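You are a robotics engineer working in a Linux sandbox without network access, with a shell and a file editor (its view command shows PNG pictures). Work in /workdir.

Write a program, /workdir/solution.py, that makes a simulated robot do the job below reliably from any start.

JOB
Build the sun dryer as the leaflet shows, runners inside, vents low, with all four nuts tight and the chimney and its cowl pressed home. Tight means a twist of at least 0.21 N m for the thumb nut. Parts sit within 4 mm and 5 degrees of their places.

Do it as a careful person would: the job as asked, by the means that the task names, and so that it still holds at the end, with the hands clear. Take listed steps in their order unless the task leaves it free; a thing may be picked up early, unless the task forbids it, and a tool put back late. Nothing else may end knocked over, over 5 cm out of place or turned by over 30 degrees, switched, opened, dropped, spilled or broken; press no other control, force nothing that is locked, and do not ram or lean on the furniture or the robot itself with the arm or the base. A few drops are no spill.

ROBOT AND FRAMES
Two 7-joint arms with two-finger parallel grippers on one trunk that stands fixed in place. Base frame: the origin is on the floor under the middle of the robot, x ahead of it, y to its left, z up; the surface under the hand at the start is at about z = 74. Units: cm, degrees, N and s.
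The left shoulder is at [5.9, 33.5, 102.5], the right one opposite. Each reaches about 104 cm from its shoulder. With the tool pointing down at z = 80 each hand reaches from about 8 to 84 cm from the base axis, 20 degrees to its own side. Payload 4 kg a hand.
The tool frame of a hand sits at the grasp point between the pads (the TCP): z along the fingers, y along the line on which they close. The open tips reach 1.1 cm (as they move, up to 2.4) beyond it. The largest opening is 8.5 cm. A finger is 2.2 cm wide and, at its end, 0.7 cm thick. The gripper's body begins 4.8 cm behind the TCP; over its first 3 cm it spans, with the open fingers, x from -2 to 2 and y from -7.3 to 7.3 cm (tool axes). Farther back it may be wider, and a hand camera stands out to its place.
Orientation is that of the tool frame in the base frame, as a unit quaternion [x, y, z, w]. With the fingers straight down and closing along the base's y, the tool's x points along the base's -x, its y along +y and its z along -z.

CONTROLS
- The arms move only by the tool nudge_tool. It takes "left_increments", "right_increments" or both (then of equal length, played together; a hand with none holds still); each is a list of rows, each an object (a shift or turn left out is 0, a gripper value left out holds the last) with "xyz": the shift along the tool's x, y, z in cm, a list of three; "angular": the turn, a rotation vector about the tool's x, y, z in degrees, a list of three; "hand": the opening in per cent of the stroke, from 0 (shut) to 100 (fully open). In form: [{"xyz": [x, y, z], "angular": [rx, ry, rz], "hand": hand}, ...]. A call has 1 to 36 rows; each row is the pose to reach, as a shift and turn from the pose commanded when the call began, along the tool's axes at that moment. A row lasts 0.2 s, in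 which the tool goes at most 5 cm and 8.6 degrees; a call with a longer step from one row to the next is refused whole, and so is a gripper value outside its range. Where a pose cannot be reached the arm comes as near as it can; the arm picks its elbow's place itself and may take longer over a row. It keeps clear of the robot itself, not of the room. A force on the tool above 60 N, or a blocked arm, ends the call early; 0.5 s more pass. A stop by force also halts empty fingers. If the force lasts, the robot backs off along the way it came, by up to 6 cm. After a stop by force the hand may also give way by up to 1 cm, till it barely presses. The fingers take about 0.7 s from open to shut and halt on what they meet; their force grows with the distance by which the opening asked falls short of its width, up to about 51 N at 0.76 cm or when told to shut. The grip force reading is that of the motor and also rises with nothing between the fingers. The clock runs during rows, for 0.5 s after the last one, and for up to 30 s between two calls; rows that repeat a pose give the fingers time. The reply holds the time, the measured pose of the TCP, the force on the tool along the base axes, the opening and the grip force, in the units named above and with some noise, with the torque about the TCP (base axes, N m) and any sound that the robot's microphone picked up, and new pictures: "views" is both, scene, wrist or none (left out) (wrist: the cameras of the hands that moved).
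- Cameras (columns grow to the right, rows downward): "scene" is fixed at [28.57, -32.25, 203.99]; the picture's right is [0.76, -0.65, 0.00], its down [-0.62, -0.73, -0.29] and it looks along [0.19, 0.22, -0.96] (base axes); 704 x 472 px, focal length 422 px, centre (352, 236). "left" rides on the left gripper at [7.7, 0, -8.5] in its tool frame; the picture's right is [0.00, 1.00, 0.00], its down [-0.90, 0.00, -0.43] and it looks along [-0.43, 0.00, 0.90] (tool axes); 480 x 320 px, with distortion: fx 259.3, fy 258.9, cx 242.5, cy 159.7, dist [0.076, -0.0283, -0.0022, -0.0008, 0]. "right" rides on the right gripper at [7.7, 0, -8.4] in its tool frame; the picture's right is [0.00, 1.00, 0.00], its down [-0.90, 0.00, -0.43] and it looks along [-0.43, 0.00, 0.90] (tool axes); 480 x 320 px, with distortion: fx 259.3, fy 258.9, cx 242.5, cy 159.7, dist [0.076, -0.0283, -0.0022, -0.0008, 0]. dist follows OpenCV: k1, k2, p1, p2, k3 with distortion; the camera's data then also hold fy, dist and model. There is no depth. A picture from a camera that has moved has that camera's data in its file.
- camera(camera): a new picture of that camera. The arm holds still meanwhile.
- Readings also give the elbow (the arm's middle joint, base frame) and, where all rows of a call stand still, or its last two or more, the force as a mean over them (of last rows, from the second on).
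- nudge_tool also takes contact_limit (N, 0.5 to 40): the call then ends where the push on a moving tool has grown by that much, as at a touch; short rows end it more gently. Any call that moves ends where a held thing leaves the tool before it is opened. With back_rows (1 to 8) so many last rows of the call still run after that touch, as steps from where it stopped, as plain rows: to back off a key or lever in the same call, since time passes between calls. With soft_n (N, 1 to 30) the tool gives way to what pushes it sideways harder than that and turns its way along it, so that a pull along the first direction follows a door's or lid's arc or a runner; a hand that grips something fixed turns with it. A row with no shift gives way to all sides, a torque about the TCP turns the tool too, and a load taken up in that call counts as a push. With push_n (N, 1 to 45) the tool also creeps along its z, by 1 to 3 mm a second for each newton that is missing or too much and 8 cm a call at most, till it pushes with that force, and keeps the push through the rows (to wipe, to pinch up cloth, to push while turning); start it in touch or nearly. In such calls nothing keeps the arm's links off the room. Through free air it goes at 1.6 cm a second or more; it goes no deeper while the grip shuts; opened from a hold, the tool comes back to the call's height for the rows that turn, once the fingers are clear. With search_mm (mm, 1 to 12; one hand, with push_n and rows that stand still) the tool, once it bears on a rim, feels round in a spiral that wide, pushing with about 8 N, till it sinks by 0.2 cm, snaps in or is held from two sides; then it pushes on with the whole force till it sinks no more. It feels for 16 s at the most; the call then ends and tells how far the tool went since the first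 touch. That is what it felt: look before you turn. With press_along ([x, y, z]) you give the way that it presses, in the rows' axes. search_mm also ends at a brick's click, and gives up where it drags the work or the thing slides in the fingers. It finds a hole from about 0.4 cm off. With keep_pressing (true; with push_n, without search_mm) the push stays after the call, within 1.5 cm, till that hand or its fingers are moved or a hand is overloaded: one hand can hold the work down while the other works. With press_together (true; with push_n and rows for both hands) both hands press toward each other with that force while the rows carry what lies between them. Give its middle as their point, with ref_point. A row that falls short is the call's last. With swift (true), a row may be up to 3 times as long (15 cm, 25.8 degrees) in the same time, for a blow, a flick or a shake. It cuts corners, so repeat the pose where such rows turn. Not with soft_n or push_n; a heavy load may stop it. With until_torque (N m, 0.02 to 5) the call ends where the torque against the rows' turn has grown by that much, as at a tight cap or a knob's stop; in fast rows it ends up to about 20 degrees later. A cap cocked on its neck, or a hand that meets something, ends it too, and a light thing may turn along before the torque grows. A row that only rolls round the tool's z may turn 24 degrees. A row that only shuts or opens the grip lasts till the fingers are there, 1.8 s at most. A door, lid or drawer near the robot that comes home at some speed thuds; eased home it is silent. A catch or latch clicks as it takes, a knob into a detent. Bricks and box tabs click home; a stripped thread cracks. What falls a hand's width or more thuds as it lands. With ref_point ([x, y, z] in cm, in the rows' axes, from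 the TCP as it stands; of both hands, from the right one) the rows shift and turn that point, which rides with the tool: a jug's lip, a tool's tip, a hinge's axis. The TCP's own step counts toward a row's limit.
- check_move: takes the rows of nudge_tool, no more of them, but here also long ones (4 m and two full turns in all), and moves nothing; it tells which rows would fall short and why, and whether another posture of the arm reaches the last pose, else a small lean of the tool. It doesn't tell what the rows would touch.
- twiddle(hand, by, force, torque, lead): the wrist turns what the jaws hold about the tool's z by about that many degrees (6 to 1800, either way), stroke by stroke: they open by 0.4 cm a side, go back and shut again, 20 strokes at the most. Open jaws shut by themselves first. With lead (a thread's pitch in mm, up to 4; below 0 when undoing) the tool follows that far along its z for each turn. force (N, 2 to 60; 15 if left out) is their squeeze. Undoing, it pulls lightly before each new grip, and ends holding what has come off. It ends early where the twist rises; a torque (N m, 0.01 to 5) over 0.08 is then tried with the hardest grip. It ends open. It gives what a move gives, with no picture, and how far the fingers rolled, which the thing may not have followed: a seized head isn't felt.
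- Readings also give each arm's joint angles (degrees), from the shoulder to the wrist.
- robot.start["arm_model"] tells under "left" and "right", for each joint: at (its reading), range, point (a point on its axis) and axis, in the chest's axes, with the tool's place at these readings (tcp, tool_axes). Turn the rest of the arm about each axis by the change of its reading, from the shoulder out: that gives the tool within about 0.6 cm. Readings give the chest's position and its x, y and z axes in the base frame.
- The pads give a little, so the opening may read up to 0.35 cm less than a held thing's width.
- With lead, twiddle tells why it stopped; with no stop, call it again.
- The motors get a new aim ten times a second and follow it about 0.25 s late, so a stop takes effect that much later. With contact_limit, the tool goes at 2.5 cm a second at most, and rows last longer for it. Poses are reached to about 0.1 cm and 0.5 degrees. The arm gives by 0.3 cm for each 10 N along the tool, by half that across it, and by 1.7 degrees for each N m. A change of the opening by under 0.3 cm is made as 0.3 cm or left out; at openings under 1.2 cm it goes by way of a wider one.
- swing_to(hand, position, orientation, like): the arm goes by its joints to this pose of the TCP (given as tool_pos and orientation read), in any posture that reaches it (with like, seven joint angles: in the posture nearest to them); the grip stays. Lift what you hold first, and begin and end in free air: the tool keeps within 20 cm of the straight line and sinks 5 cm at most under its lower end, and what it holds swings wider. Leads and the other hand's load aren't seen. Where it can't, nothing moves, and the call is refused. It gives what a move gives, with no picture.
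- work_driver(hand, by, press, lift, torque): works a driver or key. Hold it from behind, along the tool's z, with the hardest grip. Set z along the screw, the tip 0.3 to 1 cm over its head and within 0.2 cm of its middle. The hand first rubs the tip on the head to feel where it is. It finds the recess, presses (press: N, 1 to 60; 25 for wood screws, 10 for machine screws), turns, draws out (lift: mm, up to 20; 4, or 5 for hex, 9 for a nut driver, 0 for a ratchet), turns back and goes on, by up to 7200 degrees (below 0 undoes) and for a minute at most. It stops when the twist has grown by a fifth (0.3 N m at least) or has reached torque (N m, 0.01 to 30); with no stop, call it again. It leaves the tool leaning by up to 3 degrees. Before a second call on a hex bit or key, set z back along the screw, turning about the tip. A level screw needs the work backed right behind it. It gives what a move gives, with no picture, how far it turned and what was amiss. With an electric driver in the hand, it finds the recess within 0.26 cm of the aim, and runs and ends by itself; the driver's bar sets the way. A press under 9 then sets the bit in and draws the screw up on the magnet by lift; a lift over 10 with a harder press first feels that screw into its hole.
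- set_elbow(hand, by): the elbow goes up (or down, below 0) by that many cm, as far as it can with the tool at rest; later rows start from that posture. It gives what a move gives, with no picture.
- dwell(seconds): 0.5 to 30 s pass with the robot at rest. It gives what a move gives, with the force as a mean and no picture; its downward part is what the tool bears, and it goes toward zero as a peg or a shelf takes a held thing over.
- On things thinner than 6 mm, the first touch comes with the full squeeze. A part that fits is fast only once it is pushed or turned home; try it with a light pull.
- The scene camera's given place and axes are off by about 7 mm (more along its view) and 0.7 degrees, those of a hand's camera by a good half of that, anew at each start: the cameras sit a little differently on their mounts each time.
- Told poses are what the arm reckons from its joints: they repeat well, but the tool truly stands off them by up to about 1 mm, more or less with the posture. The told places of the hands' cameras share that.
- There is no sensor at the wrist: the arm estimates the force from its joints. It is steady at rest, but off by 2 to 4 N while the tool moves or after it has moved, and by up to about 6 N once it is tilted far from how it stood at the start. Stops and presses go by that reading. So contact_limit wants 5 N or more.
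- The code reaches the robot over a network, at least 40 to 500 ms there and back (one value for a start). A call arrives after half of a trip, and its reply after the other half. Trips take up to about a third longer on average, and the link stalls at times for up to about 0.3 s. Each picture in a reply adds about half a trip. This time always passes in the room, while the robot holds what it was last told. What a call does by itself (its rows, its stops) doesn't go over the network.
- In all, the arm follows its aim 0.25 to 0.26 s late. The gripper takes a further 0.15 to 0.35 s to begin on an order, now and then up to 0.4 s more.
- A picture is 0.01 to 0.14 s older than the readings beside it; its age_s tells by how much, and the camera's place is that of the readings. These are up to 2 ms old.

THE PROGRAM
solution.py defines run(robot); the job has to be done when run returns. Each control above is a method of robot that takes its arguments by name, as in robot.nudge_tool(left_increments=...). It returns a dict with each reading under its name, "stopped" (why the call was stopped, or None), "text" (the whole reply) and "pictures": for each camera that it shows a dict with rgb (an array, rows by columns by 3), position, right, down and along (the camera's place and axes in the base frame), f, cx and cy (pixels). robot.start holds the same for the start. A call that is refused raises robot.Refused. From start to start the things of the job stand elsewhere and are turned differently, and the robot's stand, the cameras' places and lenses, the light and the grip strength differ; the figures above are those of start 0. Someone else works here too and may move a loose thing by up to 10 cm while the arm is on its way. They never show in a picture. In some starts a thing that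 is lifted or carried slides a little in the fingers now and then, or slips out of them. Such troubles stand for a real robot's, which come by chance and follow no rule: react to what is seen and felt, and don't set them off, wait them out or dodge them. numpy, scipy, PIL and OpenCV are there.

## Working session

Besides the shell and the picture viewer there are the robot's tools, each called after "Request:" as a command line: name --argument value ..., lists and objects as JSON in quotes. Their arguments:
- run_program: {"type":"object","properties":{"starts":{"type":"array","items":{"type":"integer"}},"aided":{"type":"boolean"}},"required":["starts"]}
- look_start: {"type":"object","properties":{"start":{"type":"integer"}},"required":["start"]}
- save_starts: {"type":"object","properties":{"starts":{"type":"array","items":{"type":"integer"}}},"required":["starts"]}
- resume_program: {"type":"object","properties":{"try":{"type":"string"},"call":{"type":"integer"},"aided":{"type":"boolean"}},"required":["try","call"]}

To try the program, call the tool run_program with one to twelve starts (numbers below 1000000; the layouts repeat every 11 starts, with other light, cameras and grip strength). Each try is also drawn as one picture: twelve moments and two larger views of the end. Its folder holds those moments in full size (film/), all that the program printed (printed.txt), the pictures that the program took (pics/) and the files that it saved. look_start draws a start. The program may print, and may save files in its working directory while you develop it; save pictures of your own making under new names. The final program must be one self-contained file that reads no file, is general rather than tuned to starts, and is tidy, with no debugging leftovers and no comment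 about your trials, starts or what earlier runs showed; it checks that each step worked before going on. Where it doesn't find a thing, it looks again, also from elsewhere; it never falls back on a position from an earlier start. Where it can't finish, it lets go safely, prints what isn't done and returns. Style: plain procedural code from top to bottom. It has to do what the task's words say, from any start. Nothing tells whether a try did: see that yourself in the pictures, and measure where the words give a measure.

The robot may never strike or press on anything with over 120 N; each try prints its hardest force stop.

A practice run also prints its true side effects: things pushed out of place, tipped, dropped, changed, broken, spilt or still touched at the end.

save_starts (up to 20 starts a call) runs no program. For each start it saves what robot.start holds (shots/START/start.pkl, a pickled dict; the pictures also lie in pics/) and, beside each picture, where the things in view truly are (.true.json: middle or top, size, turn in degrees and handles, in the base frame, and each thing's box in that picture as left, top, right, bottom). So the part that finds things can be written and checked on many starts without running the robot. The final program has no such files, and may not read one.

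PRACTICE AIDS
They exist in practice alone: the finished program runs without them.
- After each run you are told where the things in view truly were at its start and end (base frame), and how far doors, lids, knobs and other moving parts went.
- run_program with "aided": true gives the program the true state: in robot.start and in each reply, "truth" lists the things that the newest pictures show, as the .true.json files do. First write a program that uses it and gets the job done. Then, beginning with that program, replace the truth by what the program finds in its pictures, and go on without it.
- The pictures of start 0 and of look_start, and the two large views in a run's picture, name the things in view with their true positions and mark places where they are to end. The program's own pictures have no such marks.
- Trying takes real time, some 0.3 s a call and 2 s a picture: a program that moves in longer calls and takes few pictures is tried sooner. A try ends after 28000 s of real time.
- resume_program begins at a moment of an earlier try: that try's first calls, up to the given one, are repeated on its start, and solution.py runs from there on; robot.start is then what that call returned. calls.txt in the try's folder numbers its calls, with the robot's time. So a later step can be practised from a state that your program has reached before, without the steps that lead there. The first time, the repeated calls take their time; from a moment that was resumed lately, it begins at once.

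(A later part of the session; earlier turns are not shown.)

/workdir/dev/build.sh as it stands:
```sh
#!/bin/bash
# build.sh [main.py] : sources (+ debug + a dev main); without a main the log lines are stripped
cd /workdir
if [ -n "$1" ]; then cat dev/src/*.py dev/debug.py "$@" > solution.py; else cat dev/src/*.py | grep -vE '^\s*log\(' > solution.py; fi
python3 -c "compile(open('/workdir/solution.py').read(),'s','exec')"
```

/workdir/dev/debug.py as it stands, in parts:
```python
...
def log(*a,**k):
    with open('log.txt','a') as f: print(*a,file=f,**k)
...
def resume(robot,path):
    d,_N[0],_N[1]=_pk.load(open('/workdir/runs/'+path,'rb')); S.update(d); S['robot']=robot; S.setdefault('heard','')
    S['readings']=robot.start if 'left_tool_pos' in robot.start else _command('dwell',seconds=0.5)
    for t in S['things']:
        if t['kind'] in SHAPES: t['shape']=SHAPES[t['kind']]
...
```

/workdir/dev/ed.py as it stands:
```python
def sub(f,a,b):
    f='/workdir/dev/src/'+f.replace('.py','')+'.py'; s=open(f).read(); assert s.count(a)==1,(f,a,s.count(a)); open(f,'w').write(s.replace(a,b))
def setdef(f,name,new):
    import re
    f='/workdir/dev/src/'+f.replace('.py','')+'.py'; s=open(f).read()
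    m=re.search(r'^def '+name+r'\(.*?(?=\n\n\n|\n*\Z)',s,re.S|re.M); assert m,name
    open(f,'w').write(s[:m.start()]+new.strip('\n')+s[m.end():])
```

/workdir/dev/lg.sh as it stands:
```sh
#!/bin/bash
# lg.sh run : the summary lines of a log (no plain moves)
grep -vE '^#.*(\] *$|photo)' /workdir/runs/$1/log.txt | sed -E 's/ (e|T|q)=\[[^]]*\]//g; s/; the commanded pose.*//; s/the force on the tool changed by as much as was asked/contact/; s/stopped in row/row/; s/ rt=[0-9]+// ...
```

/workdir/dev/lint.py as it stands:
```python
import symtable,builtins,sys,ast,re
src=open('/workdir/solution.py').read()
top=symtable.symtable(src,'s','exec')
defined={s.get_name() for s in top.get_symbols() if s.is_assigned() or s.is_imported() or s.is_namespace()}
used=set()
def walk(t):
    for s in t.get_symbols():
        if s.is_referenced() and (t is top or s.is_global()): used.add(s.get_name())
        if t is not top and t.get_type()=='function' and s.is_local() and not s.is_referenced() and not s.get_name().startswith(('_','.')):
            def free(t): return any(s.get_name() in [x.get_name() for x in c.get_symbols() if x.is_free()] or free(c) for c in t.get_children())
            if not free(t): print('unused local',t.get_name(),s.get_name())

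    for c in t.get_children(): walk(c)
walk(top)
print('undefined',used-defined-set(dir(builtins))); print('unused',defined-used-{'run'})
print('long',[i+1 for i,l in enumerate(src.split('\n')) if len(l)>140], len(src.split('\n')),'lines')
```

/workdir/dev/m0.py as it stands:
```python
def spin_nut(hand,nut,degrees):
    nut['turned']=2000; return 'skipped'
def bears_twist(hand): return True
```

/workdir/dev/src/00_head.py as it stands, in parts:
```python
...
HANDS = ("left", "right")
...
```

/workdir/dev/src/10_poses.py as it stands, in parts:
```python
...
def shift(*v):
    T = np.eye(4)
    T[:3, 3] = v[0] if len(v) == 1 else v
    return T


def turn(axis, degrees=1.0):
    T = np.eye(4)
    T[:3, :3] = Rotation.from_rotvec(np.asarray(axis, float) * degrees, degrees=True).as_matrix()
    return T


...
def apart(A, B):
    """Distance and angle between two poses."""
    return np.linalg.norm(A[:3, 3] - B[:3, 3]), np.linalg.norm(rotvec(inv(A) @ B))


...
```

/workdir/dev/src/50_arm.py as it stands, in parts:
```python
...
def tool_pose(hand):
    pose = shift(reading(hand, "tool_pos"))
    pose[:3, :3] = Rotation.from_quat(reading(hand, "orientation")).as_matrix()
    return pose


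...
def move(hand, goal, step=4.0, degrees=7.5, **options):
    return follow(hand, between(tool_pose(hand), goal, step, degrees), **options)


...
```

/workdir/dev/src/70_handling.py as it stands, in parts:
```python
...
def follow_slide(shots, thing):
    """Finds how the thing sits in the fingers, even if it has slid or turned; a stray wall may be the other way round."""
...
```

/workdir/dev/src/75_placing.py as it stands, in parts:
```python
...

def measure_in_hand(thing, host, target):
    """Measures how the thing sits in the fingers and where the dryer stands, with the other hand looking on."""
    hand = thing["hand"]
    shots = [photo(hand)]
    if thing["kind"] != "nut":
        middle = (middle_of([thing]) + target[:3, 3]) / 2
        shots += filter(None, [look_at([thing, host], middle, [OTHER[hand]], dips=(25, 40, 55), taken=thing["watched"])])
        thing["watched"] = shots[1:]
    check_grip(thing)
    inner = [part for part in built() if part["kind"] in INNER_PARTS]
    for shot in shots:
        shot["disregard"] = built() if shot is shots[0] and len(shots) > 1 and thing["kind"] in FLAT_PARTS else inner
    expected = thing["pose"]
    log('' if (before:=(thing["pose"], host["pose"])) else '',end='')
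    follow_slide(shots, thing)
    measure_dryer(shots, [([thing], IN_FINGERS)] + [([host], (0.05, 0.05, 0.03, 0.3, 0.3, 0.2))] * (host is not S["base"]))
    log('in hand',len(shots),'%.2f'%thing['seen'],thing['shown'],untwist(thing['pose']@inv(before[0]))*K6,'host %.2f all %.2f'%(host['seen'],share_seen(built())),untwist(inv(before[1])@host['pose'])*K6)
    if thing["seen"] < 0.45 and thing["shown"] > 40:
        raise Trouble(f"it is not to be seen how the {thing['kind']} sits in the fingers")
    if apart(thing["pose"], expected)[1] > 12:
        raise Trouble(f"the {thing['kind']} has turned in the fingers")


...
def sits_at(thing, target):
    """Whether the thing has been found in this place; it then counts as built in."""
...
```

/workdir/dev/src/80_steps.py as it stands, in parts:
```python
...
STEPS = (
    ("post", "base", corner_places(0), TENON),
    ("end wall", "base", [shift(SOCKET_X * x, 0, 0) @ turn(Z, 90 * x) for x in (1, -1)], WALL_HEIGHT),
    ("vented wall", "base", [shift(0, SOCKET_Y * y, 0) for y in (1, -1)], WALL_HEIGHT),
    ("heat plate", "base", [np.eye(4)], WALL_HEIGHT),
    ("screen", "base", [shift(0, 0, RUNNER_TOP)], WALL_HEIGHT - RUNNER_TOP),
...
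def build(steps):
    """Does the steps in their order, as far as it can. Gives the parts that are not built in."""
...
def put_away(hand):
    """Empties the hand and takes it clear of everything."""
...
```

View /workdir/view/a.png

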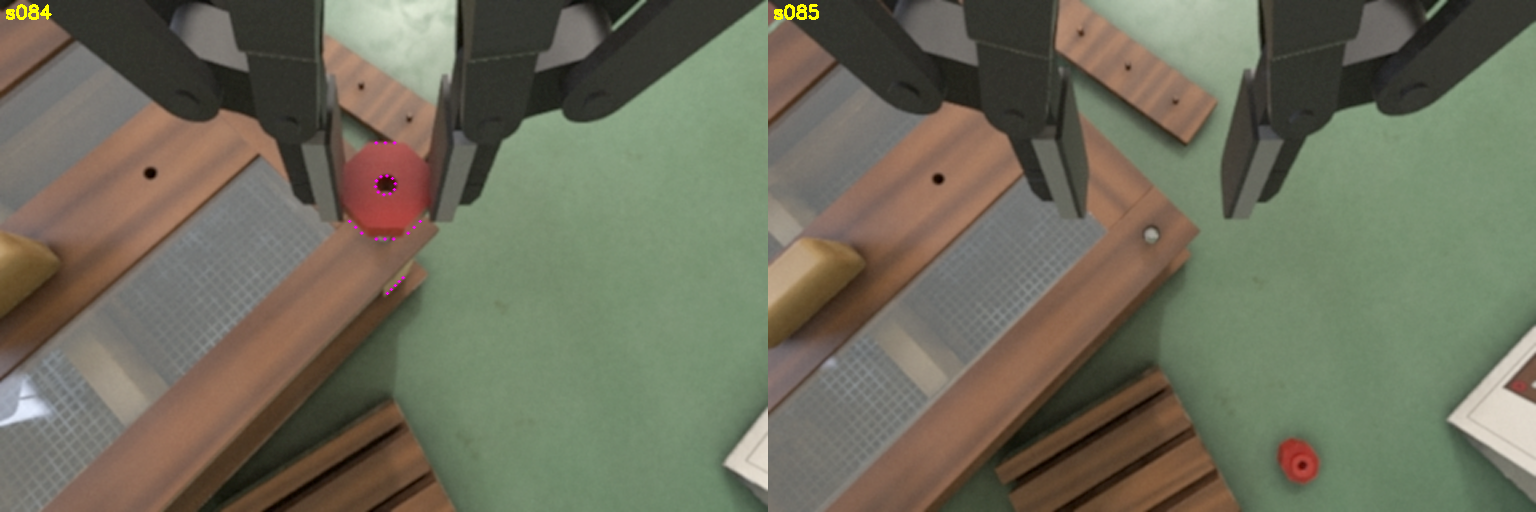

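```bash
cd /workdir && cat > dev/e1.py <<'E'
exec(open('/workdir/dev/ed.py').read())
sub('75_placing','''def measure_in_hand(''','''def seems_unmoved(shots, thing):
    """Whether the shots show the thing just as it was gripped."""
    gripped = thing["pose"]
    follow_slide(shots, thing)
    (distance, turned), thing["pose"] = apart(thing["pose"], gripped), gripped
    return thing["seen"] > 0.55 and distance < 0.4 and turned < 4


def measure_in_hand(''')
sub('75_placing','''    if thing["kind"] != "nut":
        middle''','''    if thing["kind"] != "nut" or thing.get("misses") or not seems_unmoved(shots, thing):
        middle''')
E
python3 dev/e1.py; grep CHECKPOINT runs/036_start71/log.txt | tail -5
cat > dev/m5.py <<'E'
_su=seems_unmoved; _CNT=[0]
def seems_unmoved(shots,thing):
    r=_su(shots,thing); _CNT[0]+=1; log('UNMOVED',r); return r and _CNT[0]==2
_lower=lower; _confirm=confirm; _FAKE=['chimney']
def lower(thing,target,entry):
    if thing['kind'] in _FAKE:
        log('DEV: let go beside the hole'); move(thing['hand'],shift(-4.5,1,-2)@tool_pose(thing['hand'])@turn(Z,0),step=1.0); move(thing['hand'],tool_pose(thing['hand'])@turn(Z,25)); return
    _lower(thing,target,entry)
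def confirm(thing,target,hand,least_seen=0.5):
    if thing['kind'] in _FAKE:
        _FAKE.pop(); thing['pose']=target; thing['seen']=0.9; return sits_at(thing,target)
    return _confirm(thing,target,hand,least_seen)
def run(robot):
    resume(robot,'036_start71/state_7.pk')
    log(build(STEPS[7:]))
    for hand in HANDS: put_away(hand)
E
dev/build.sh dev/m0.py dev/m5.py
```

```text
CHECKPOINT 7 call 281
CHECKPOINT 8 call 359
CHECKPOINT 9 call 380
CHECKPOINT 10 call 396
CHECKPOINT 11 call 417
```

Request:
resume_program --try "036_start71" --call 281 --aided true

```text
start 71: the program ran to its end; ended at 988 s after 184 calls; force stops 0; side effects: none; picture: runs/037_start71/film.png
truly, at the start (base frame, cm): dryer base middle [55.0, -13.4, 75.2], turned -91.0 degrees; corner post middle [58.8, -38.3, 82.4], turned -86.0 degrees; corner post middle [64.0, -37.9, 82.4], turned -86.0 degrees; corner post middle [69.2, -37.5, 82.4], turned -86.0 degrees; corner post middle [74.4, -37.1, 82.4], turned -86.0 degrees; end wall middle [70.5, -15.0, 80.3], turned 94.0 degrees; vented wall middle [77.9, -14.5, 80.3], turned -86.0 degrees; end wall middle [73.9, -14.8, 80.3], turned 94.0 degrees; vented wall middle [81.3, -14.3, 80.3], turned -86.0 degrees; heat plate middle [70.9, 30.9, 75.4], turned 155.0 degrees; drying screen middle [44.5, -60.2, 75.4], turned 83.0 degrees; drying screen middle [72.8, -56.5, 75.4], turned 154.0 degrees; glazed lid middle [43.0, 31.7, 75.9], turned -90.0 degrees; thermometer middle [36.6, -14.7, 75.7], turned 96.0 degrees; thumb nut middle [54.5, 9.7, 76.0], turned -165.0 degrees; thumb nut middle [76.2, 12.3, 74.8], turned 175.0 degrees
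truly, at the end (base frame, cm): dryer base middle [55.0, -13.4, 75.2], turned -91.0 degrees; corner post middle [46.0, -0.1, 82.2], turned -91.0 degrees; corner post middle [45.6, -26.5, 82.2], turned -1.0 degrees; corner post middle [64.0, -26.8, 82.2], turned 89.0 degrees; end wall middle [54.9, -26.2, 81.9], turned -1.0 degrees; vented wall middle [45.8, -13.3, 81.9], turned -91.0 degrees; vented wall middle [64.2, -13.6, 81.9], turned -91.0 degrees; heat plate middle [55.1, -13.5, 77.8], turned 90.0 degrees; drying screen middle [55.0, -13.4, 82.2], turned 89.0 degrees; drying screen middle [55.1, -13.4, 85.0], turned -91.0 degrees; glazed lid middle [55.1, -13.5, 89.3], turned -91.0 degrees; thermometer middle [55.2, -5.7, 88.3], turned 97.0 degrees; thumb nut middle [45.6, -26.5, 90.0], turned 157.0 degrees; thumb nut middle [64.4, -0.3, 90.0], turned 157.0 degrees; thumb nut middle [46.0, -0.1, 90.0], turned -113.0 degrees; thumb nut middle [64.1, -26.8, 90.0], turned 112.0 degrees
the chimney did not snap in
```

```bash
cd /workdir; dev/lg.sh 037_start71 140 | grep -vE 'pre-grasp|CHECKPOINT' | sed 's/ host.*//' | head -75; grep -E 'FREE' runs/037_start71/log.txt
```

```text
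PLAN nut transfer right 0.5 slant 0 (2.7, 4.2, 0.75, 0.4)
UNMOVED True
in hand 2 0.77 53.0 [ 0.06 -0.01 -0. 0. -0.79 -0. ]
lowered False [ 0. 0.01 0.03 -0.19 0.11 0.3 ]
placed 0.91 nut 42.0 [ 0.02 -0.01 -0.04 -0.02 0.01 0.28]
nut seen 0.91 [ 64.01 -26.74 89.17]
PLAN nut transfer right 0.5 slant 0 (2.7, 4.2, 0.75, 0.4)
UNMOVED True
in hand 1 0.84 21.0 [-0.03 -0. 0.18 -0. -0.39 -0.01]
lowered False [-0.04 -0.05 -0.08 -0.07 -0.06 0.36]
placed 0.91 nut 42.0 [-0.01 -0.09 -0.01 -0.06 0.06 0.34]
nut seen 0.91 [ 45.66 -26.45 89.12]
PLAN nut transfer left 0.5 slant 0 (2.7, 4.2, 0.75, 0.4)
UNMOVED True
in hand 2 0.90 57.0 [ 0.04 -0.09 0.12 0.01 -0.41 -0. ]
lowered False [-0.01 0.03 0.07 0.09 0.16 0.23]
placed 0.91 nut 42.0 [ 0.02 -0.01 0.02 0.05 0.03 -0.01]
nut seen 0.91 [45.91 -0.1 89.1 ]
PLAN nut transfer left 1.7 slant 15 (2.7, 4.2, 0.75, 0.8)
UNMOVED True
in hand 2 0.76 68.0 [ 0.02 -0.08 0.05 0.01 -0.57 -0. ]
lowered False [-0.03 -0.03 0.06 -0.05 -0.11 0.18]
placed 0.78 nut 42.0 [-0.01 -0.04 -0.05 0.01 0.03 0.02]
nut seen 0.91 [64.4 -0.35 89.14]
STEP DONE nut
PLAN chimney transfer right 6.9 slant 2 (3.2, 4.7, 0.75, 0.0)
in hand 2 0.76 166.0 [ 0.06 0. -0.01 -0. -0.46 0.01]
DEV: let go beside the hole
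placed 0.24 chimney 99.0 [ 0.05 -0.01 -0.02 0.28 0.07 -0. ]
placed 0.21 chimney 200.0 [ 0.06 0.01 -0.07 0.04 0.07 -0. ]
stray chimney 2 18.5 ['0.54/47/11', '0.47/17/106', '0.42/6/32', '0.41/1/15', '0.37/1/1'] [ 48.12 -20.17 89.28] 62
stray chimney 3 19.0 ['0.66/150/7', '0.66/148/7', '0.53/75/3', '0.45/20/178', '0.45/17/15'] [ 48.32 -20.32 89.46] 62
FOUND AGAIN chimney 3 0.66 [ 48.32 -20.32 89.46] tip 7 True
TROUBLE the chimney did not snap in
PLAN chimney transfer right 0.6 slant 7 (3.2, 4.7, 0.75, 0.5)
in hand 2 0.79 145.0 [ 0.05 0.01 -0.13 -0.02 0.07 0. ]
lowered False [ 0.03 0.02 0. 0.08 0.01 -0.24]
placed 0.82 chimney 100.0 [ 0.01 0.05 -0.11 -0.28 -0.1 -0.25]
#419 t=896.2 build/advance/press_home r nudge n=15 p=[55.06, -21.24, 98.69] F=[-0.5, -0.1, 2.1] w=2.13 row 10 (right hand): contact
#420 t=898.4 advance/press_home/press r nudge n=8 p=[55.06, -21.16, 98.54] F=[-10.5, -2.9, 45.0] w=2.01 heard: snap
#421 t=899.5 build/advance/press_home r nudge n=2 p=[55.11, -21.36, 101.34] F=[0.1, 0.7, 1.7] w=2.13 row 2 (right hand): the held thing left
STEP DONE chimney
PLAN thermometer transfer right 0.7 slant 0 (4.0, 5.5, 0.75, 0.0)
second look 0.80 80.0 [ 0.03 0.04 0. 0.02 0.01 -0.06]
in hand 2 0.71 83.0 [ 0. 0.04 0.02 -0.01 -1. -0. ]
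lowered False [ 0.01 0.01 0.08 -0.03 0.16 -0.11]
placed 0.77 thermometer 40.0 [ 0.06 -0.02 0.11 0.33 0.31 -0.11]
STEP DONE thermometer
PLAN cowl transfer right 1.1 slant 0 (4.8, 6.3, 0.75, 0.0)
in hand 2 0.82 61.0 [-0.05 -0.02 0.13 -0.02 -0.14 0. ]
lowered False [ 0.03 -0.02 -0.01 -0.13 -0.12 -0. ]
placed 0.91 cowl 40.0 [-0.02 -0.03 0.05 0.15 -0.17 0. ]
#461 t=979.0 build/advance/press_home r nudge n=15 p=[55.02, -21.25, 101.26] F=[-0.3, -0.5, 1.5] w=2.09 row 13 (right hand): contact
#462 t=981.8 advance/press_home/press r nudge n=8 p=[54.97, -21.23, 100.66] F=[-7.5, -5.1, 40.8] w=3.69 heard: snap
#463 t=982.7 build/advance/press_home r nudge n=2 p=[54.96, -21.19, 104.77] F=[-1.5, -0.6, 2.3] w=1.82 row 2 (right hand): the held thing le
STEP DONE cowl
[]
```

```bash
cd /workdir && dev/build.sh && python3 dev/lint.py | grep -v "unused local"; cp solution.py dev/final_038.py; wc solution.py; grep -n "open(\|pickle\|import " solution.py
```

```text
undefined set()
unused set()
long [] 2298 lines
  2297  14947 113338 solution.py
7:import collections
8:import functools
9:import itertools
11:import cv2
12:import numpy as np
13:from scipy import ndimage
14:from scipy.spatial.transform import Rotation
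15:from scipy.stats import qmc
```

Request:
run_program --starts '[83,84,85,86,87,88,89,90,91,92,93]'

```text
start 83: the program ran to its end; ended at 1609 s after 433 calls; force stops 0; side effects: none; picture: runs/038_start83/film.png
truly, at the start (base frame, cm): dryer base middle [49.2, -15.4, 75.2], turned -90.0 degrees; corner post middle [33.5, -37.8, 82.4], turned -90.0 degrees; corner post middle [38.7, -37.9, 82.4], turned -90.0 degrees; corner post middle [43.9, -37.9, 82.4], turned -90.0 degrees; corner post middle [49.1, -38.0, 82.4], turned -90.0 degrees; end wall middle [66.7, -21.5, 80.3], turned 73.0 degrees; vented wall middle [73.8, -23.7, 80.3], turned -107.0 degrees; end wall middle [69.9, -22.5, 80.3], turned 73.0 degrees; vented wall middle [77.0, -24.7, 80.3], turned -107.0 degrees; heat plate middle [65.5, 31.9, 75.4], turned -94.0 degrees; drying screen middle [33.8, -58.1, 75.4], turned -94.0 degrees; drying screen middle [72.5, -54.3, 75.4], turned -57.0 degrees; glazed lid middle [39.0, 35.8, 75.9], turned 79.0 degrees; thermometer middle [37.4, 11.1, 75.7], turned -104.0 degrees; thumb nut middle [28.0, 8.2, 74.8], turned 133.0 degrees; thumb nut middle [71.0, 3.0, 74.8], turned -65.0 degrees
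truly, at the end (base frame, cm): dryer base middle [49.2, -15.4, 75.2], turned -90.0 degrees; corner post middle [58.4, -28.7, 82.2], turned 88.0 degrees; corner post middle [40.1, -2.2, 82.2], turned -91.0 degrees; corner post middle [40.0, -28.5, 82.2], turned -2.0 degrees; end wall middle [49.2, -28.2, 81.9], turned 0.0 degrees; vented wall middle [58.4, -15.5, 81.9], turned -90.0 degrees; vented wall middle [40.0, -15.3, 81.9], turned -90.0 degrees; heat plate middle [49.3, -15.5, 77.8], turned -90.0 degrees; drying screen middle [49.2, -15.5, 85.0], turned -90.0 degrees; drying screen middle [49.3, -15.5, 82.2], turned -90.0 degrees; glazed lid middle [49.2, -15.4, 89.3], turned -90.0 degrees; thermometer middle [49.2, -7.6, 88.3], turned -104.0 degrees; thumb nut middle [58.4, -28.7, 89.4], turned 41.0 degrees; thumb nut middle [58.4, -2.3, 89.5], turned -76.0 degrees; thumb nut middle [40.1, -2.2, 89.5], turned 37.0 degrees; thumb nut middle [40.0, -28.5, 89.5], turned 98.0 degrees
the fingers met something on their way to the screen
the screen was not where it had been
The sun dryer is built.

start 84: the program ran to its end; ended at 1662 s after 421 calls; force stops 0; side effects: none; picture: runs/038_start84/film.png
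truly, at the start (base frame, cm): dryer base middle [50.4, -9.4, 75.2], turned -90.0 degrees; corner post middle [46.6, -31.2, 82.4], turned -99.0 degrees; corner post middle [51.7, -32.1, 82.4], turned -99.0 degrees; corner post middle [56.8, -32.9, 82.4], turned -99.0 degrees; corner post middle [62.0, -33.7, 82.4], turned -99.0 degrees; end wall middle [68.5, -3.5, 80.3], turned 89.0 degrees; vented wall middle [76.0, -3.6, 80.3], turned -91.0 degrees; end wall middle [71.9, -3.6, 80.3], turned 89.0 degrees; vented wall middle [79.4, -3.7, 80.3], turned -91.0 degrees; heat plate middle [67.5, 36.2, 75.4], turned -84.0 degrees; drying screen middle [36.4, -55.2, 75.4], turned -82.0 degrees; drying screen middle [72.3, -59.0, 75.4], turned -128.0 degrees; glazed lid middle [37.9, 35.9, 75.9], turned -87.0 degrees; thermometer middle [29.8, 10.5, 75.7], turned -23.0 degrees; thumb nut middle [71.4, 10.7, 74.8], turned 129.0 degrees; thumb nut middle [34.0, -6.9, 74.8], turned 28.0 degrees
truly, at the end (base frame, cm): dryer base middle [50.4, -9.4, 75.2], turned -90.0 degrees; corner post middle [41.2, 3.8, 82.2], turned -92.0 degrees; corner post middle [41.1, -22.6, 82.2], turned -2.0 degrees; corner post middle [59.5, -22.7, 82.2], turned 88.0 degrees; end wall middle [50.3, -22.2, 81.9], turned 0.0 degrees; vented wall middle [41.1, -9.4, 81.9], turned -90.0 degrees; end wall middle [50.4, 3.4, 81.9], turned 180.0 degrees; vented wall middle [59.5, -9.5, 81.9], turned -90.0 degrees; heat plate middle [50.4, -9.6, 77.8], turned -90.0 degrees; drying screen middle [50.3, -9.4, 85.0], turned -91.0 degrees; drying screen middle [50.4, -9.4, 82.2], turned -91.0 degrees; glazed lid middle [50.5, -9.4, 89.3], turned -90.0 degrees; thermometer middle [50.6, -1.6, 88.3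], turned -68.0 degrees; thumb nut middle [59.6, 3.7, 89.4], turned 87.0 degrees; thumb nut middle [41.2, 3.8, 89.4], turned -50.0 degrees; thumb nut middle [59.5, -22.7, 89.4], turned 87.0 degrees
The sun dryer is built.

start 85: the program ran to its end; ended at 1763 s after 495 calls; force stops 0; side effects: none; picture: runs/038_start85/film.png
truly, at the start (base frame, cm): dryer base middle [50.9, -6.4, 75.2], turned -87.0 degrees; corner post middle [45.6, -28.5, 82.4], turned -88.0 degrees; corner post middle [50.8, -28.3, 82.4], turned -88.0 degrees; corner post middle [56.0, -28.1, 82.4], turned -88.0 degrees; corner post middle [61.2, -28.0, 82.4], turned -88.0 degrees; end wall middle [67.1, -8.0, 80.3], turned 90.0 degrees; vented wall middle [74.5, -8.1, 80.3], turned -90.0 degrees; end wall middle [70.5, -8.1, 80.3], turned 90.0 degrees; vented wall middle [77.9, -8.1, 80.3], turned -90.0 degrees; heat plate middle [63.3, 47.3, 75.4], turned 88.0 degrees; drying screen middle [36.7, -49.5, 75.4], turned -81.0 degrees; drying screen middle [64.5, -53.4, 75.4], turned -49.0 degrees; glazed lid middle [38.3, 41.3, 75.9], turned -86.0 degrees; thermometer middle [33.1, 7.1, 75.2], turned 97.0 degrees; thumb nut middle [32.5, 10.8, 74.8], turned -112.0 degrees; thumb nut middle [78.7, 17.0, 74.8], turned 74.0 degrees
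truly, at the end (base frame, cm): dryer base middle [50.9, -6.4, 75.2], turned -87.0 degrees; corner post middle [41.0, 6.3, 82.2], turned -89.0 degrees; corner post middle [59.4, 7.2, 82.2], turned -179.0 degrees; corner post middle [42.4, -20.1, 82.2], turned 1.0 degrees; end wall middle [51.5, -19.2, 81.9], turned 3.0 degrees; vented wall middle [60.1, -5.9, 81.9], turned -87.0 degrees; vented wall middle [41.7, -7.0, 81.9], turned -87.0 degrees; heat plate middle [50.9, -6.5, 77.8], turned 93.0 degrees; drying screen middle [50.9, -6.4, 85.0], turned -87.0 degrees; drying screen middle [50.9, -6.4, 82.2], turned -87.0 degrees; glazed lid middle [50.9, -6.5, 89.3], turned -87.0 degrees; thermometer middle [50.5, 1.3, 88.3], turned -98.0 degrees; thumb nut middle [60.7, -19.1, 89.4], turned -137.0 degrees; thumb nut middle [42.4, -20.1, 89.4], turned -4.0 degrees; thumb nut middle [41.0, 6.3, 89.4], turned 33.0 degrees; thumb nut middle [59.4, 7.2, 89.4], turned -135.0 degrees
the fingers closed to 0.0 cm on the screen
the screen was not where it had been
the nut does not sit right
the nut was not where it had been
The sun dryer is built.

start 86: the program ran to its end; ended at 1794 s after 479 calls; force stops 0; side effects: none; picture: runs/038_start86/film.png
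truly, at the start (base frame, cm): dryer base middle [45.2, -19.5, 75.2], turned -88.0 degrees; corner post middle [35.4, -43.1, 82.4], turned -94.0 degrees; corner post middle [40.6, -43.4, 82.4], turned -94.0 degrees; corner post middle [45.8, -43.8, 82.4], turned -94.0 degrees; corner post middle [51.0, -44.2, 82.4], turned -94.0 degrees; end wall middle [63.7, -27.1, 80.3], turned 85.0 degrees; vented wall middle [71.2, -27.8, 80.3], turned -95.0 degrees; end wall middle [67.1, -27.4, 80.3], turned 85.0 degrees; vented wall middle [74.5, -28.1, 80.3], turned -95.0 degrees; heat plate middle [59.9, 23.5, 75.4], turned 105.0 degrees; drying screen middle [28.7, -64.4, 75.4], turned -95.0 degrees; drying screen middle [49.4, -73.0, 75.4], turned 95.0 degrees; glazed lid middle [32.2, 24.5, 75.9], turned -84.0 degrees; thermometer middle [26.8, -16.4, 75.2], turned 29.0 degrees; thumb nut middle [32.8, 3.3, 74.8], turned -117.0 degrees; thumb nut middle [62.0, -0.4, 74.8], turned 146.0 degrees
truly, at the end (base frame, cm): dryer base middle [45.0, -19.9, 75.2], turned -86.0 degrees; corner post middle [55.1, -32.4, 82.2], turned 92.0 degrees; corner post middle [34.9, -7.4, 82.2], turned -87.0 degrees; corner post middle [36.8, -33.7, 82.2], turned 3.0 degrees; end wall middle [46.0, -32.7, 81.9], turned 4.0 degrees; vented wall middle [54.2, -19.2, 81.9], turned -86.0 degrees; end wall middle [44.1, -7.1, 81.9], turned -176.0 degrees; vented wall middle [35.8, -20.5, 81.9], turned -86.0 degrees; heat plate middle [45.0, -19.9, 77.8], turned 94.0 degrees; drying screen middle [45.1, -19.9, 82.2], turned -86.0 degrees; drying screen middle [45.0, -19.9, 85.0], turned 94.0 degrees; glazed lid middle [45.0, -19.8, 89.3], turned -86.0 degrees; thermometer middle [44.3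, -12.0, 88.3], turned -8.0 degrees; thumb nut middle [34.9, -7.4, 89.4], turned -98.0 degrees; thumb nut middle [53.2, -6.1, 89.4], turned 102.0 degrees; thumb nut middle [55.1, -32.4, 89.4], turned -97.0 degrees
the vented wall did not go in
the nut did not go in
the fingers closed to 0.0 cm on the nut
the nut was not where it had been
The sun dryer is built.

start 87: the program ran to its end; ended at 1762 s after 437 calls; force stops 0; side effects: none; picture: runs/038_start87/film.png
truly, at the start (base frame, cm): dryer base middle [55.6, -20.8, 75.2], turned -91.0 degrees; corner post middle [54.9, -46.4, 82.4], turned -84.0 degrees; corner post middle [60.1, -45.8, 82.4], turned -84.0 degrees; corner post middle [65.3, -45.3, 82.4], turned -84.0 degrees; corner post middle [70.4, -44.7, 82.4], turned -84.0 degrees; end wall middle [75.4, -22.9, 80.3], turned 88.0 degrees; vented wall middle [82.9, -23.2, 80.3], turned -92.0 degrees; end wall middle [78.8, -23.1, 80.3], turned 88.0 degrees; vented wall middle [86.3, -23.3, 80.3], turned -92.0 degrees; heat plate middle [73.5, 27.4, 75.4], turned -77.0 degrees; drying screen middle [39.4, -63.8, 75.4], turned -91.0 degrees; drying screen middle [71.8, -66.4, 75.4], turned 134.0 degrees; glazed lid middle [44.8, 29.5, 75.9], turned 83.0 degrees; thermometer middle [36.2, -22.9, 75.7], turned -74.0 degrees; thumb nut middle [35.9, 1.3, 74.8], turned 167.0 degrees; thumb nut middle [29.4, -3.1, 74.8], turned 20.0 degrees
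truly, at the end (base frame, cm): dryer base middle [55.6, -20.8, 75.2], turned -91.0 degrees; corner post middle [64.7, -34.1, 82.2], turned 88.0 degrees; corner post middle [64.9, -7.7, 82.2], turned 178.0 degrees; corner post middle [46.5, -7.5, 82.2], turned -92.0 degrees; end wall middle [55.4, -33.6, 81.9], turned 0.0 degrees; vented wall middle [64.8, -20.9, 81.9], turned -90.0 degrees; end wall middle [55.7, -8.0, 81.9], turned 180.0 degrees; heat plate middle [55.6, -20.9, 77.8], turned -90.0 degrees; drying screen middle [55.5, -20.7, 82.2], turned -91.0 degrees; drying screen middle [55.5, -20.8, 85.0], turned -91.0 degrees; glazed lid middle [55.7, -20.8, 89.3], turned -90.0 degrees; thermometer middle [55.7, -13.0, 88.3], turned -74.0 degrees; thumb nut middle [64.7, -34.1, 89.4], turned 82.0 degrees; thumb nut middle [64.9, -7.7, 89.4], turned -45.0 degrees; thumb nut middle [46.5, -7.5, 89.4], turned 37.0 degrees; thumb nut middle [46.3, -33.9, 89.4], turned 176.0 degrees
the vented wall did not go in
The sun dryer is built.

start 88: the program ran to its end; ended at 1633 s after 459 calls; force stops 0; side effects: none; picture: runs/038_start88/film.png
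truly, at the start (base frame, cm): dryer base middle [49.2, -9.9, 75.2], turned -85.0 degrees; corner post middle [50.0, -32.5, 82.4], turned -90.0 degrees; corner post middle [55.2, -32.5, 82.4], turned -90.0 degrees; corner post middle [60.4, -32.5, 82.4], turned -90.0 degrees; corner post middle [65.6, -32.5, 82.4], turned -90.0 degrees; end wall middle [69.3, -6.9, 80.3], turned 105.0 degrees; vented wall middle [76.4, -5.0, 80.3], turned -75.0 degrees; end wall middle [72.5, -6.1, 80.3], turned 105.0 degrees; vented wall middle [79.7, -4.1, 80.3], turned -75.0 degrees; heat plate middle [64.5, 33.8, 75.4], turned -89.0 degrees; drying screen middle [35.9, -54.5, 75.4], turned -86.0 degrees; drying screen middle [68.8, -53.5, 75.4], turned -54.0 degrees; glazed lid middle [39.5, 40.6, 75.9], turned -84.0 degrees; thermometer middle [35.2, 15.9, 75.7], turned -135.0 degrees; thumb nut middle [25.1, 11.2, 74.8], turned -129.0 degrees; thumb nut middle [46.8, 13.3, 76.0], turned 115.0 degrees
truly, at the end (base frame, cm): dryer base middle [49.2, -9.9, 75.2], turned -85.0 degrees; corner post middle [41.0, -23.8, 82.2], turned 3.0 degrees; corner post middle [57.3, 4.0, 82.2], turned -177.0 degrees; corner post middle [59.4, -22.3, 82.2], turned 93.0 degrees; corner post middle [38.9, 2.5, 82.2], turned -87.0 degrees; end wall middle [48.1, 2.9, 81.9], turned -175.0 degrees; vented wall middle [58.3, -9.1, 81.9], turned -85.0 degrees; end wall middle [50.1, -22.6, 81.9], turned 5.0 degrees; vented wall middle [40.0, -10.7, 81.9], turned -85.0 degrees; heat plate middle [49.2, -10.0, 77.8], turned -86.0 degrees; drying screen middle [49.1, -9.9, 85.0], turned -85.0 degrees; drying screen middle [49.2, -9.9, 82.2], turned -85.0 degrees; glazed lid middle [49.1, -9.8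, 89.3], turned -86.0 degrees; thermometer middle [48.5, -2.1, 88.3], turned -175.0 degrees; thumb nut middle [38.9, 2.5, 89.4], turned 157.0 degrees; thumb nut middle [57.3, 4.0, 89.4], turned 82.0 degrees
the post has to be taken in another way
the end wall did not go in
the end wall did not go in
the left hand cannot get out of the way
the fingers met something on their way to the screen
the screen was not where it had been
The sun dryer is built.

start 89: the program ran to its end; ended at 1654 s after 429 calls; force stops 0; side effects: none; picture: runs/038_start89/film.png
truly, at the start (base frame, cm): dryer base middle [51.4, -8.6, 75.2], turned -89.0 degrees; corner post middle [51.9, -29.0, 82.4], turned -90.0 degrees; corner post middle [57.1, -29.0, 82.4], turned -90.0 degrees; corner post middle [62.3, -29.0, 82.4], turned -90.0 degrees; corner post middle [67.5, -29.0, 82.4], turned -90.0 degrees; end wall middle [68.1, -8.4, 80.3], turned 90.0 degrees; vented wall middle [75.5, -8.4, 80.3], turned -90.0 degrees; end wall middle [71.5, -8.4, 80.3], turned 90.0 degrees; vented wall middle [78.9, -8.4, 80.3], turned -90.0 degrees; heat plate middle [65.3, 30.4, 75.4], turned -177.0 degrees; drying screen middle [38.5, -50.2, 75.4], turned -86.0 degrees; drying screen middle [63.9, -53.6, 75.4], turned 110.0 degrees; glazed lid middle [38.6, 35.1, 75.9], turned -86.0 degrees; thermometer middle [32.0, -10.5, 75.7], turned -163.0 degrees; thumb nut middle [24.9, 13.3, 74.8], turned -122.0 degrees; thumb nut middle [45.6, 14.3, 74.8], turned 140.0 degrees
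truly, at the end (base frame, cm): dryer base middle [51.4, -8.6, 75.2], turned -89.0 degrees; corner post middle [60.3, 4.8, 82.2], turned 180.0 degrees; corner post middle [60.8, -21.6, 82.2], turned 90.0 degrees; corner post middle [41.9, 4.4, 82.2], turned -90.0 degrees; end wall middle [51.6, -21.4, 81.9], turned 1.0 degrees; vented wall middle [60.6, -8.4, 81.9], turned -89.0 degrees; end wall middle [51.1, 4.2, 81.9], turned -179.0 degrees; vented wall middle [42.2, -8.8, 81.9], turned -89.0 degrees; heat plate middle [51.4, -8.7, 77.8], turned 91.0 degrees; drying screen middle [51.3, -8.6, 82.2], turned -89.0 degrees; drying screen middle [51.3, -8.5, 85.0], turned 91.0 degrees; glazed lid middle [51.4, -8.6, 89.3], turned -89.0 degrees; thermometer middle [51.2, -0.8, 88.3], turned 153.0 degrees; thumb nut middle [41.9, 4.4, 89.4], turned 119.0 degrees; thumb nut middle [60.8, -21.6, 89.5], turned 59.0 degrees; thumb nut middle [42.5, -22.0, 89.4], turned -45.0 degrees
the post has to be taken in another way
The sun dryer is built.

start 90: the program ran to its end; ended at 1732 s after 422 calls; force stops 0; side effects: none; picture: runs/038_start90/film.png
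truly, at the start (base frame, cm): dryer base middle [50.0, -15.0, 75.2], turned -90.0 degrees; corner post middle [45.1, -36.3, 82.4], turned -99.0 degrees; corner post middle [50.2, -37.1, 82.4], turned -99.0 degrees; corner post middle [55.3, -37.9, 82.4], turned -99.0 degrees; corner post middle [60.5, -38.8, 82.4], turned -99.0 degrees; end wall middle [67.4, -24.2, 80.3], turned 95.0 degrees; vented wall middle [74.8, -23.5, 80.3], turned -85.0 degrees; end wall middle [70.8, -23.9, 80.3], turned 95.0 degrees; vented wall middle [78.2, -23.2, 80.3], turned -85.0 degrees; heat plate middle [66.6, 34.8, 75.4], turned -116.0 degrees; drying screen middle [33.6, -66.8, 75.4], turned 96.0 degrees; drying screen middle [63.4, -62.1, 75.4], turned 15.0 degrees; glazed lid middle [38.3, 36.6, 75.9], turned -98.0 degrees; thermometer middle [27.6, -21.2, 75.7], turned -5.0 degrees; thumb nut middle [41.9, 13.9, 74.8], turned -74.0 degrees; thumb nut middle [76.2, 2.4, 74.8], turned 134.0 degrees
truly, at the end (base frame, cm): dryer base middle [50.0, -15.0, 75.2], turned -90.0 degrees; corner post middle [40.8, -1.8, 82.2], turned -90.0 degrees; corner post middle [59.2, -28.1, 82.2], turned 89.0 degrees; corner post middle [40.8, -28.2, 82.2], turned -2.0 degrees; vented wall middle [59.2, -15.0, 81.9], turned -90.0 degrees; end wall middle [50.1, -27.8, 81.9], turned 0.0 degrees; vented wall middle [40.8, -14.9, 81.9], turned -90.0 degrees; heat plate middle [50.1, -15.0, 77.8], turned 90.0 degrees; drying screen middle [49.9, -15.0, 85.0], turned 90.0 degrees; drying screen middle [50.0, -14.9, 82.2], turned 90.0 degrees; glazed lid middle [50.0, -14.9, 89.3], turned -90.0 degrees; thermometer middle [50.0, -7.1, 88.3], turned 39.0 degrees; thumb nut middle [59.2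, -28.1, 89.4], turned -135.0 degrees; thumb nut middle [40.8, -28.2, 89.4], turned -108.0 degrees; thumb nut middle [40.8, -1.8, 89.4], turned 48.0 degrees; thumb nut middle [59.2, -1.8, 89.4], turned -92.0 degrees
The sun dryer is built.

start 91: the program ran to its end; ended at 1605 s after 425 calls; force stops 0; side effects: none; picture: runs/038_start91/film.png
truly, at the start (base frame, cm): dryer base middle [49.8, -14.1, 75.2], turned -96.0 degrees; corner post middle [40.8, -38.2, 82.4], turned -86.0 degrees; corner post middle [46.0, -37.8, 82.4], turned -86.0 degrees; corner post middle [51.2, -37.4, 82.4], turned -86.0 degrees; corner post middle [56.4, -37.1, 82.4], turned -86.0 degrees; end wall middle [69.5, -26.5, 80.3], turned 119.0 degrees; vented wall middle [76.1, -22.9, 80.3], turned -61.0 degrees; end wall middle [72.5, -24.8, 80.3], turned 119.0 degrees; vented wall middle [79.0, -21.2, 80.3], turned -61.0 degrees; heat plate middle [63.9, 28.6, 75.4], turned 104.0 degrees; drying screen middle [37.8, -57.7, 75.4], turned -91.0 degrees; drying screen middle [69.2, -59.0, 75.4], turned -69.0 degrees; glazed lid middle [36.3, 35.9, 75.9], turned 79.0 degrees; thermometer middle [28.5, -27.1, 75.7], turned 120.0 degrees; thumb nut middle [34.3, 5.7, 74.8], turned -89.0 degrees; thumb nut middle [68.2, -3.1, 74.8], turned -39.0 degrees
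truly, at the end (base frame, cm): dryer base middle [49.8, -14.1, 75.2], turned -96.0 degrees; corner post middle [42.0, 0.0, 82.2], turned -97.0 degrees; corner post middle [39.2, -26.2, 82.2], turned -8.0 degrees; corner post middle [60.3, -1.9, 82.2], turned 172.0 degrees; corner post middle [57.5, -28.2, 82.2], turned 83.0 degrees; end wall middle [51.1, -1.4, 81.9], turned 174.0 degrees; vented wall middle [58.9, -15.0, 81.9], turned -96.0 degrees; end wall middle [48.4, -26.8, 81.9], turned -6.0 degrees; vented wall middle [40.6, -13.1, 81.9], turned -96.0 degrees; heat plate middle [49.8, -14.2, 77.8], turned 84.0 degrees; drying screen middle [49.7, -14.1, 82.2], turned -96.0 degrees; drying screen middle [49.6, -14.1, 85.0], turned -96.0 degrees; glazed lid middle [49.7, -14.2, 89.3], turned -96.0 degrees; thermometer middle [50.5, -6.4, 88.3], turned 160.0 degrees; thumb nut middle [42.0, 0.0, 89.4], turned -96.0 degrees; thumb nut middle [57.5, -28.2, 89.4], turned -114.0 degrees
the post has to be taken in another way
The sun dryer is built.

start 92: the program ran to its end; ended at 1695 s after 470 calls; force stops 0; side effects: none; picture: runs/038_start92/film.png
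truly, at the start (base frame, cm): dryer base middle [50.0, -15.0, 75.2], turned -90.0 degrees; corner post middle [39.0, -35.5, 82.4], turned -94.0 degrees; corner post middle [44.1, -35.8, 82.4], turned -94.0 degrees; corner post middle [49.3, -36.2, 82.4], turned -94.0 degrees; corner post middle [54.5, -36.5, 82.4], turned -94.0 degrees; end wall middle [67.4, -15.2, 80.3], turned 72.0 degrees; vented wall middle [74.4, -17.6, 80.3], turned -108.0 degrees; end wall middle [70.6, -16.3, 80.3], turned 72.0 degrees; vented wall middle [77.7, -18.6, 80.3], turned -108.0 degrees; heat plate middle [67.5, 25.8, 75.4], turned 79.0 degrees; drying screen middle [38.2, -66.1, 75.4], turned -86.0 degrees; drying screen middle [69.2, -56.6, 75.4], turned -51.0 degrees; glazed lid middle [43.7, 29.4, 75.9], turned 91.0 degrees; thermometer middle [26.2, 2.8, 75.7], turned 93.0 degrees; thumb nut middle [68.2, 1.9, 74.8], turned -29.0 degrees; thumb nut middle [25.2, 14.5, 74.8], turned 93.0 degrees
truly, at the end (base frame, cm): dryer base middle [50.0, -15.0, 75.2], turned -90.0 degrees; corner post middle [40.8, -1.8, 82.2], turned -92.0 degrees; corner post middle [40.8, -28.2, 82.2], turned -2.0 degrees; end wall middle [50.0, -27.8, 81.9], turned 0.0 degrees; vented wall middle [59.2, -14.9, 81.9], turned -90.0 degrees; vented wall middle [40.8, -14.9, 81.9], turned -90.0 degrees; heat plate middle [50.1, -15.0, 77.8], turned 90.0 degrees; drying screen middle [50.0, -14.9, 82.2], turned -90.0 degrees; drying screen middle [50.0, -14.9, 85.0], turned -90.0 degrees; glazed lid middle [50.0, -15.0, 89.3], turned -90.0 degrees; thermometer middle [50.0, -7.2, 88.3], turned 138.0 degrees; thumb nut middle [59.2, -1.8, 89.4], turned -52.0 degrees; thumb nut middle [59.2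, -28.2, 89.4], turned -11.0 degrees; thumb nut middle [40.8, -1.8, 89.4], turned 29.0 degrees; thumb nut middle [40.8, -28.2, 89.4], turned -16.0 degrees; chimney middle [50.0, -22.8, 91.9], turned 179.0 degrees
the fingers closed to 0.0 cm on the nut
the nut was not where it had been
The sun dryer is built.

start 93: the program ran to its end; ended at 1739 s after 462 calls; force stops 0; side effects: none; picture: runs/038_start93/film.png
truly, at the start (base frame, cm): dryer base middle [55.0, -13.4, 75.2], turned -91.0 degrees; corner post middle [58.8, -38.3, 82.4], turned -86.0 degrees; corner post middle [64.0, -37.9, 82.4], turned -86.0 degrees; corner post middle [69.2, -37.5, 82.4], turned -86.0 degrees; corner post middle [74.4, -37.1, 82.4], turned -86.0 degrees; end wall middle [70.5, -15.0, 80.3], turned 94.0 degrees; vented wall middle [77.9, -14.5, 80.3], turned -86.0 degrees; end wall middle [73.9, -14.8, 80.3], turned 94.0 degrees; vented wall middle [81.3, -14.3, 80.3], turned -86.0 degrees; heat plate middle [70.9, 30.9, 75.4], turned 155.0 degrees; drying screen middle [44.5, -60.2, 75.4], turned 83.0 degrees; drying screen middle [72.8, -56.5, 75.4], turned 154.0 degrees; glazed lid middle [43.0, 31.7, 75.9], turned -90.0 degrees; thermometer middle [36.6, -14.7, 75.7], turned 96.0 degrees; thumb nut middle [54.5, 9.7, 76.0], turned -165.0 degrees; thumb nut middle [76.2, 12.3, 74.8], turned 175.0 degrees
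truly, at the end (base frame, cm): dryer base middle [55.0, -13.4, 75.2], turned -91.0 degrees; corner post middle [46.0, -0.1, 82.2], turned -93.0 degrees; corner post middle [45.6, -26.5, 82.2], turned -2.0 degrees; corner post middle [64.0, -26.7, 82.2], turned 88.0 degrees; end wall middle [54.8, -26.2, 81.9], turned -1.0 degrees; vented wall middle [45.8, -13.3, 81.9], turned -91.0 degrees; end wall middle [55.1, -0.6, 81.9], turned 179.0 degrees; vented wall middle [64.2, -13.6, 81.9], turned -91.0 degrees; heat plate middle [55.0, -13.5, 77.8], turned 89.0 degrees; drying screen middle [55.0, -13.3, 82.2], turned 89.0 degrees; drying screen middle [54.9, -13.4, 85.0], turned -91.0 degrees; glazed lid middle [55.1, -13.5, 89.3], turned -91.0 degrees; thermometer middle [55.2, -5.6, 88.3], turned 142.0 degrees; thumb nut middle [64.0, -26.7, 89.4], turned 130.0 degrees; thumb nut middle [64.4, -0.4, 89.4], turned 118.0 degrees; thumb nut middle [46.0, -0.1, 89.4], turned -113.0 degrees
the nut does not sit right
The sun dryer is built.
```

```bash
cd /workdir && cat dev/ends.py && python3 dev/ends.py 038_start{83..93} && ls runs/038_start83 && cmp solution.py dev/final_038.py && echo same
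```

```text
import cv2,numpy as np,sys,glob
ims=[]
for r in sys.argv[1:]:
    im=cv2.imread(sorted(glob.glob(f'/workdir/runs/{r}/film/*.png'))[-1]); hsv=cv2.cvtColor(im,cv2.COLOR_BGR2HSV)
    red=((hsv[...,0]<5)|(hsv[...,0]>175))&(hsv[...,1]>175)&(hsv[...,2]>120); red[:130]=0; red[400:]=0; red[:,:200]=0; red[:,520:]=0
    y,x=np.nonzero(red); c=((x.min()+x.max())/2,(y.min()+y.max())/2) if len(x) else (350,280)
    im=cv2.resize(cv2.getRectSubPix(im,(170,140),c),None,fx=2.2,fy=2.2,interpolation=cv2.INTER_CUBIC); cv2.putText(im,r,(5,20),0,0.7,(0,255,255),2); ims.append(im)
while len(ims)%4: ims.append(ims[0]*0)
cv2.imwrite('/workdir/view/a.png',np.vstack([np.hstack(ims[i:i+4]) for i in range(0,len(ims),4)]))
calls.txt
film
film.png
pics
printed.txt
solution.py
same
```

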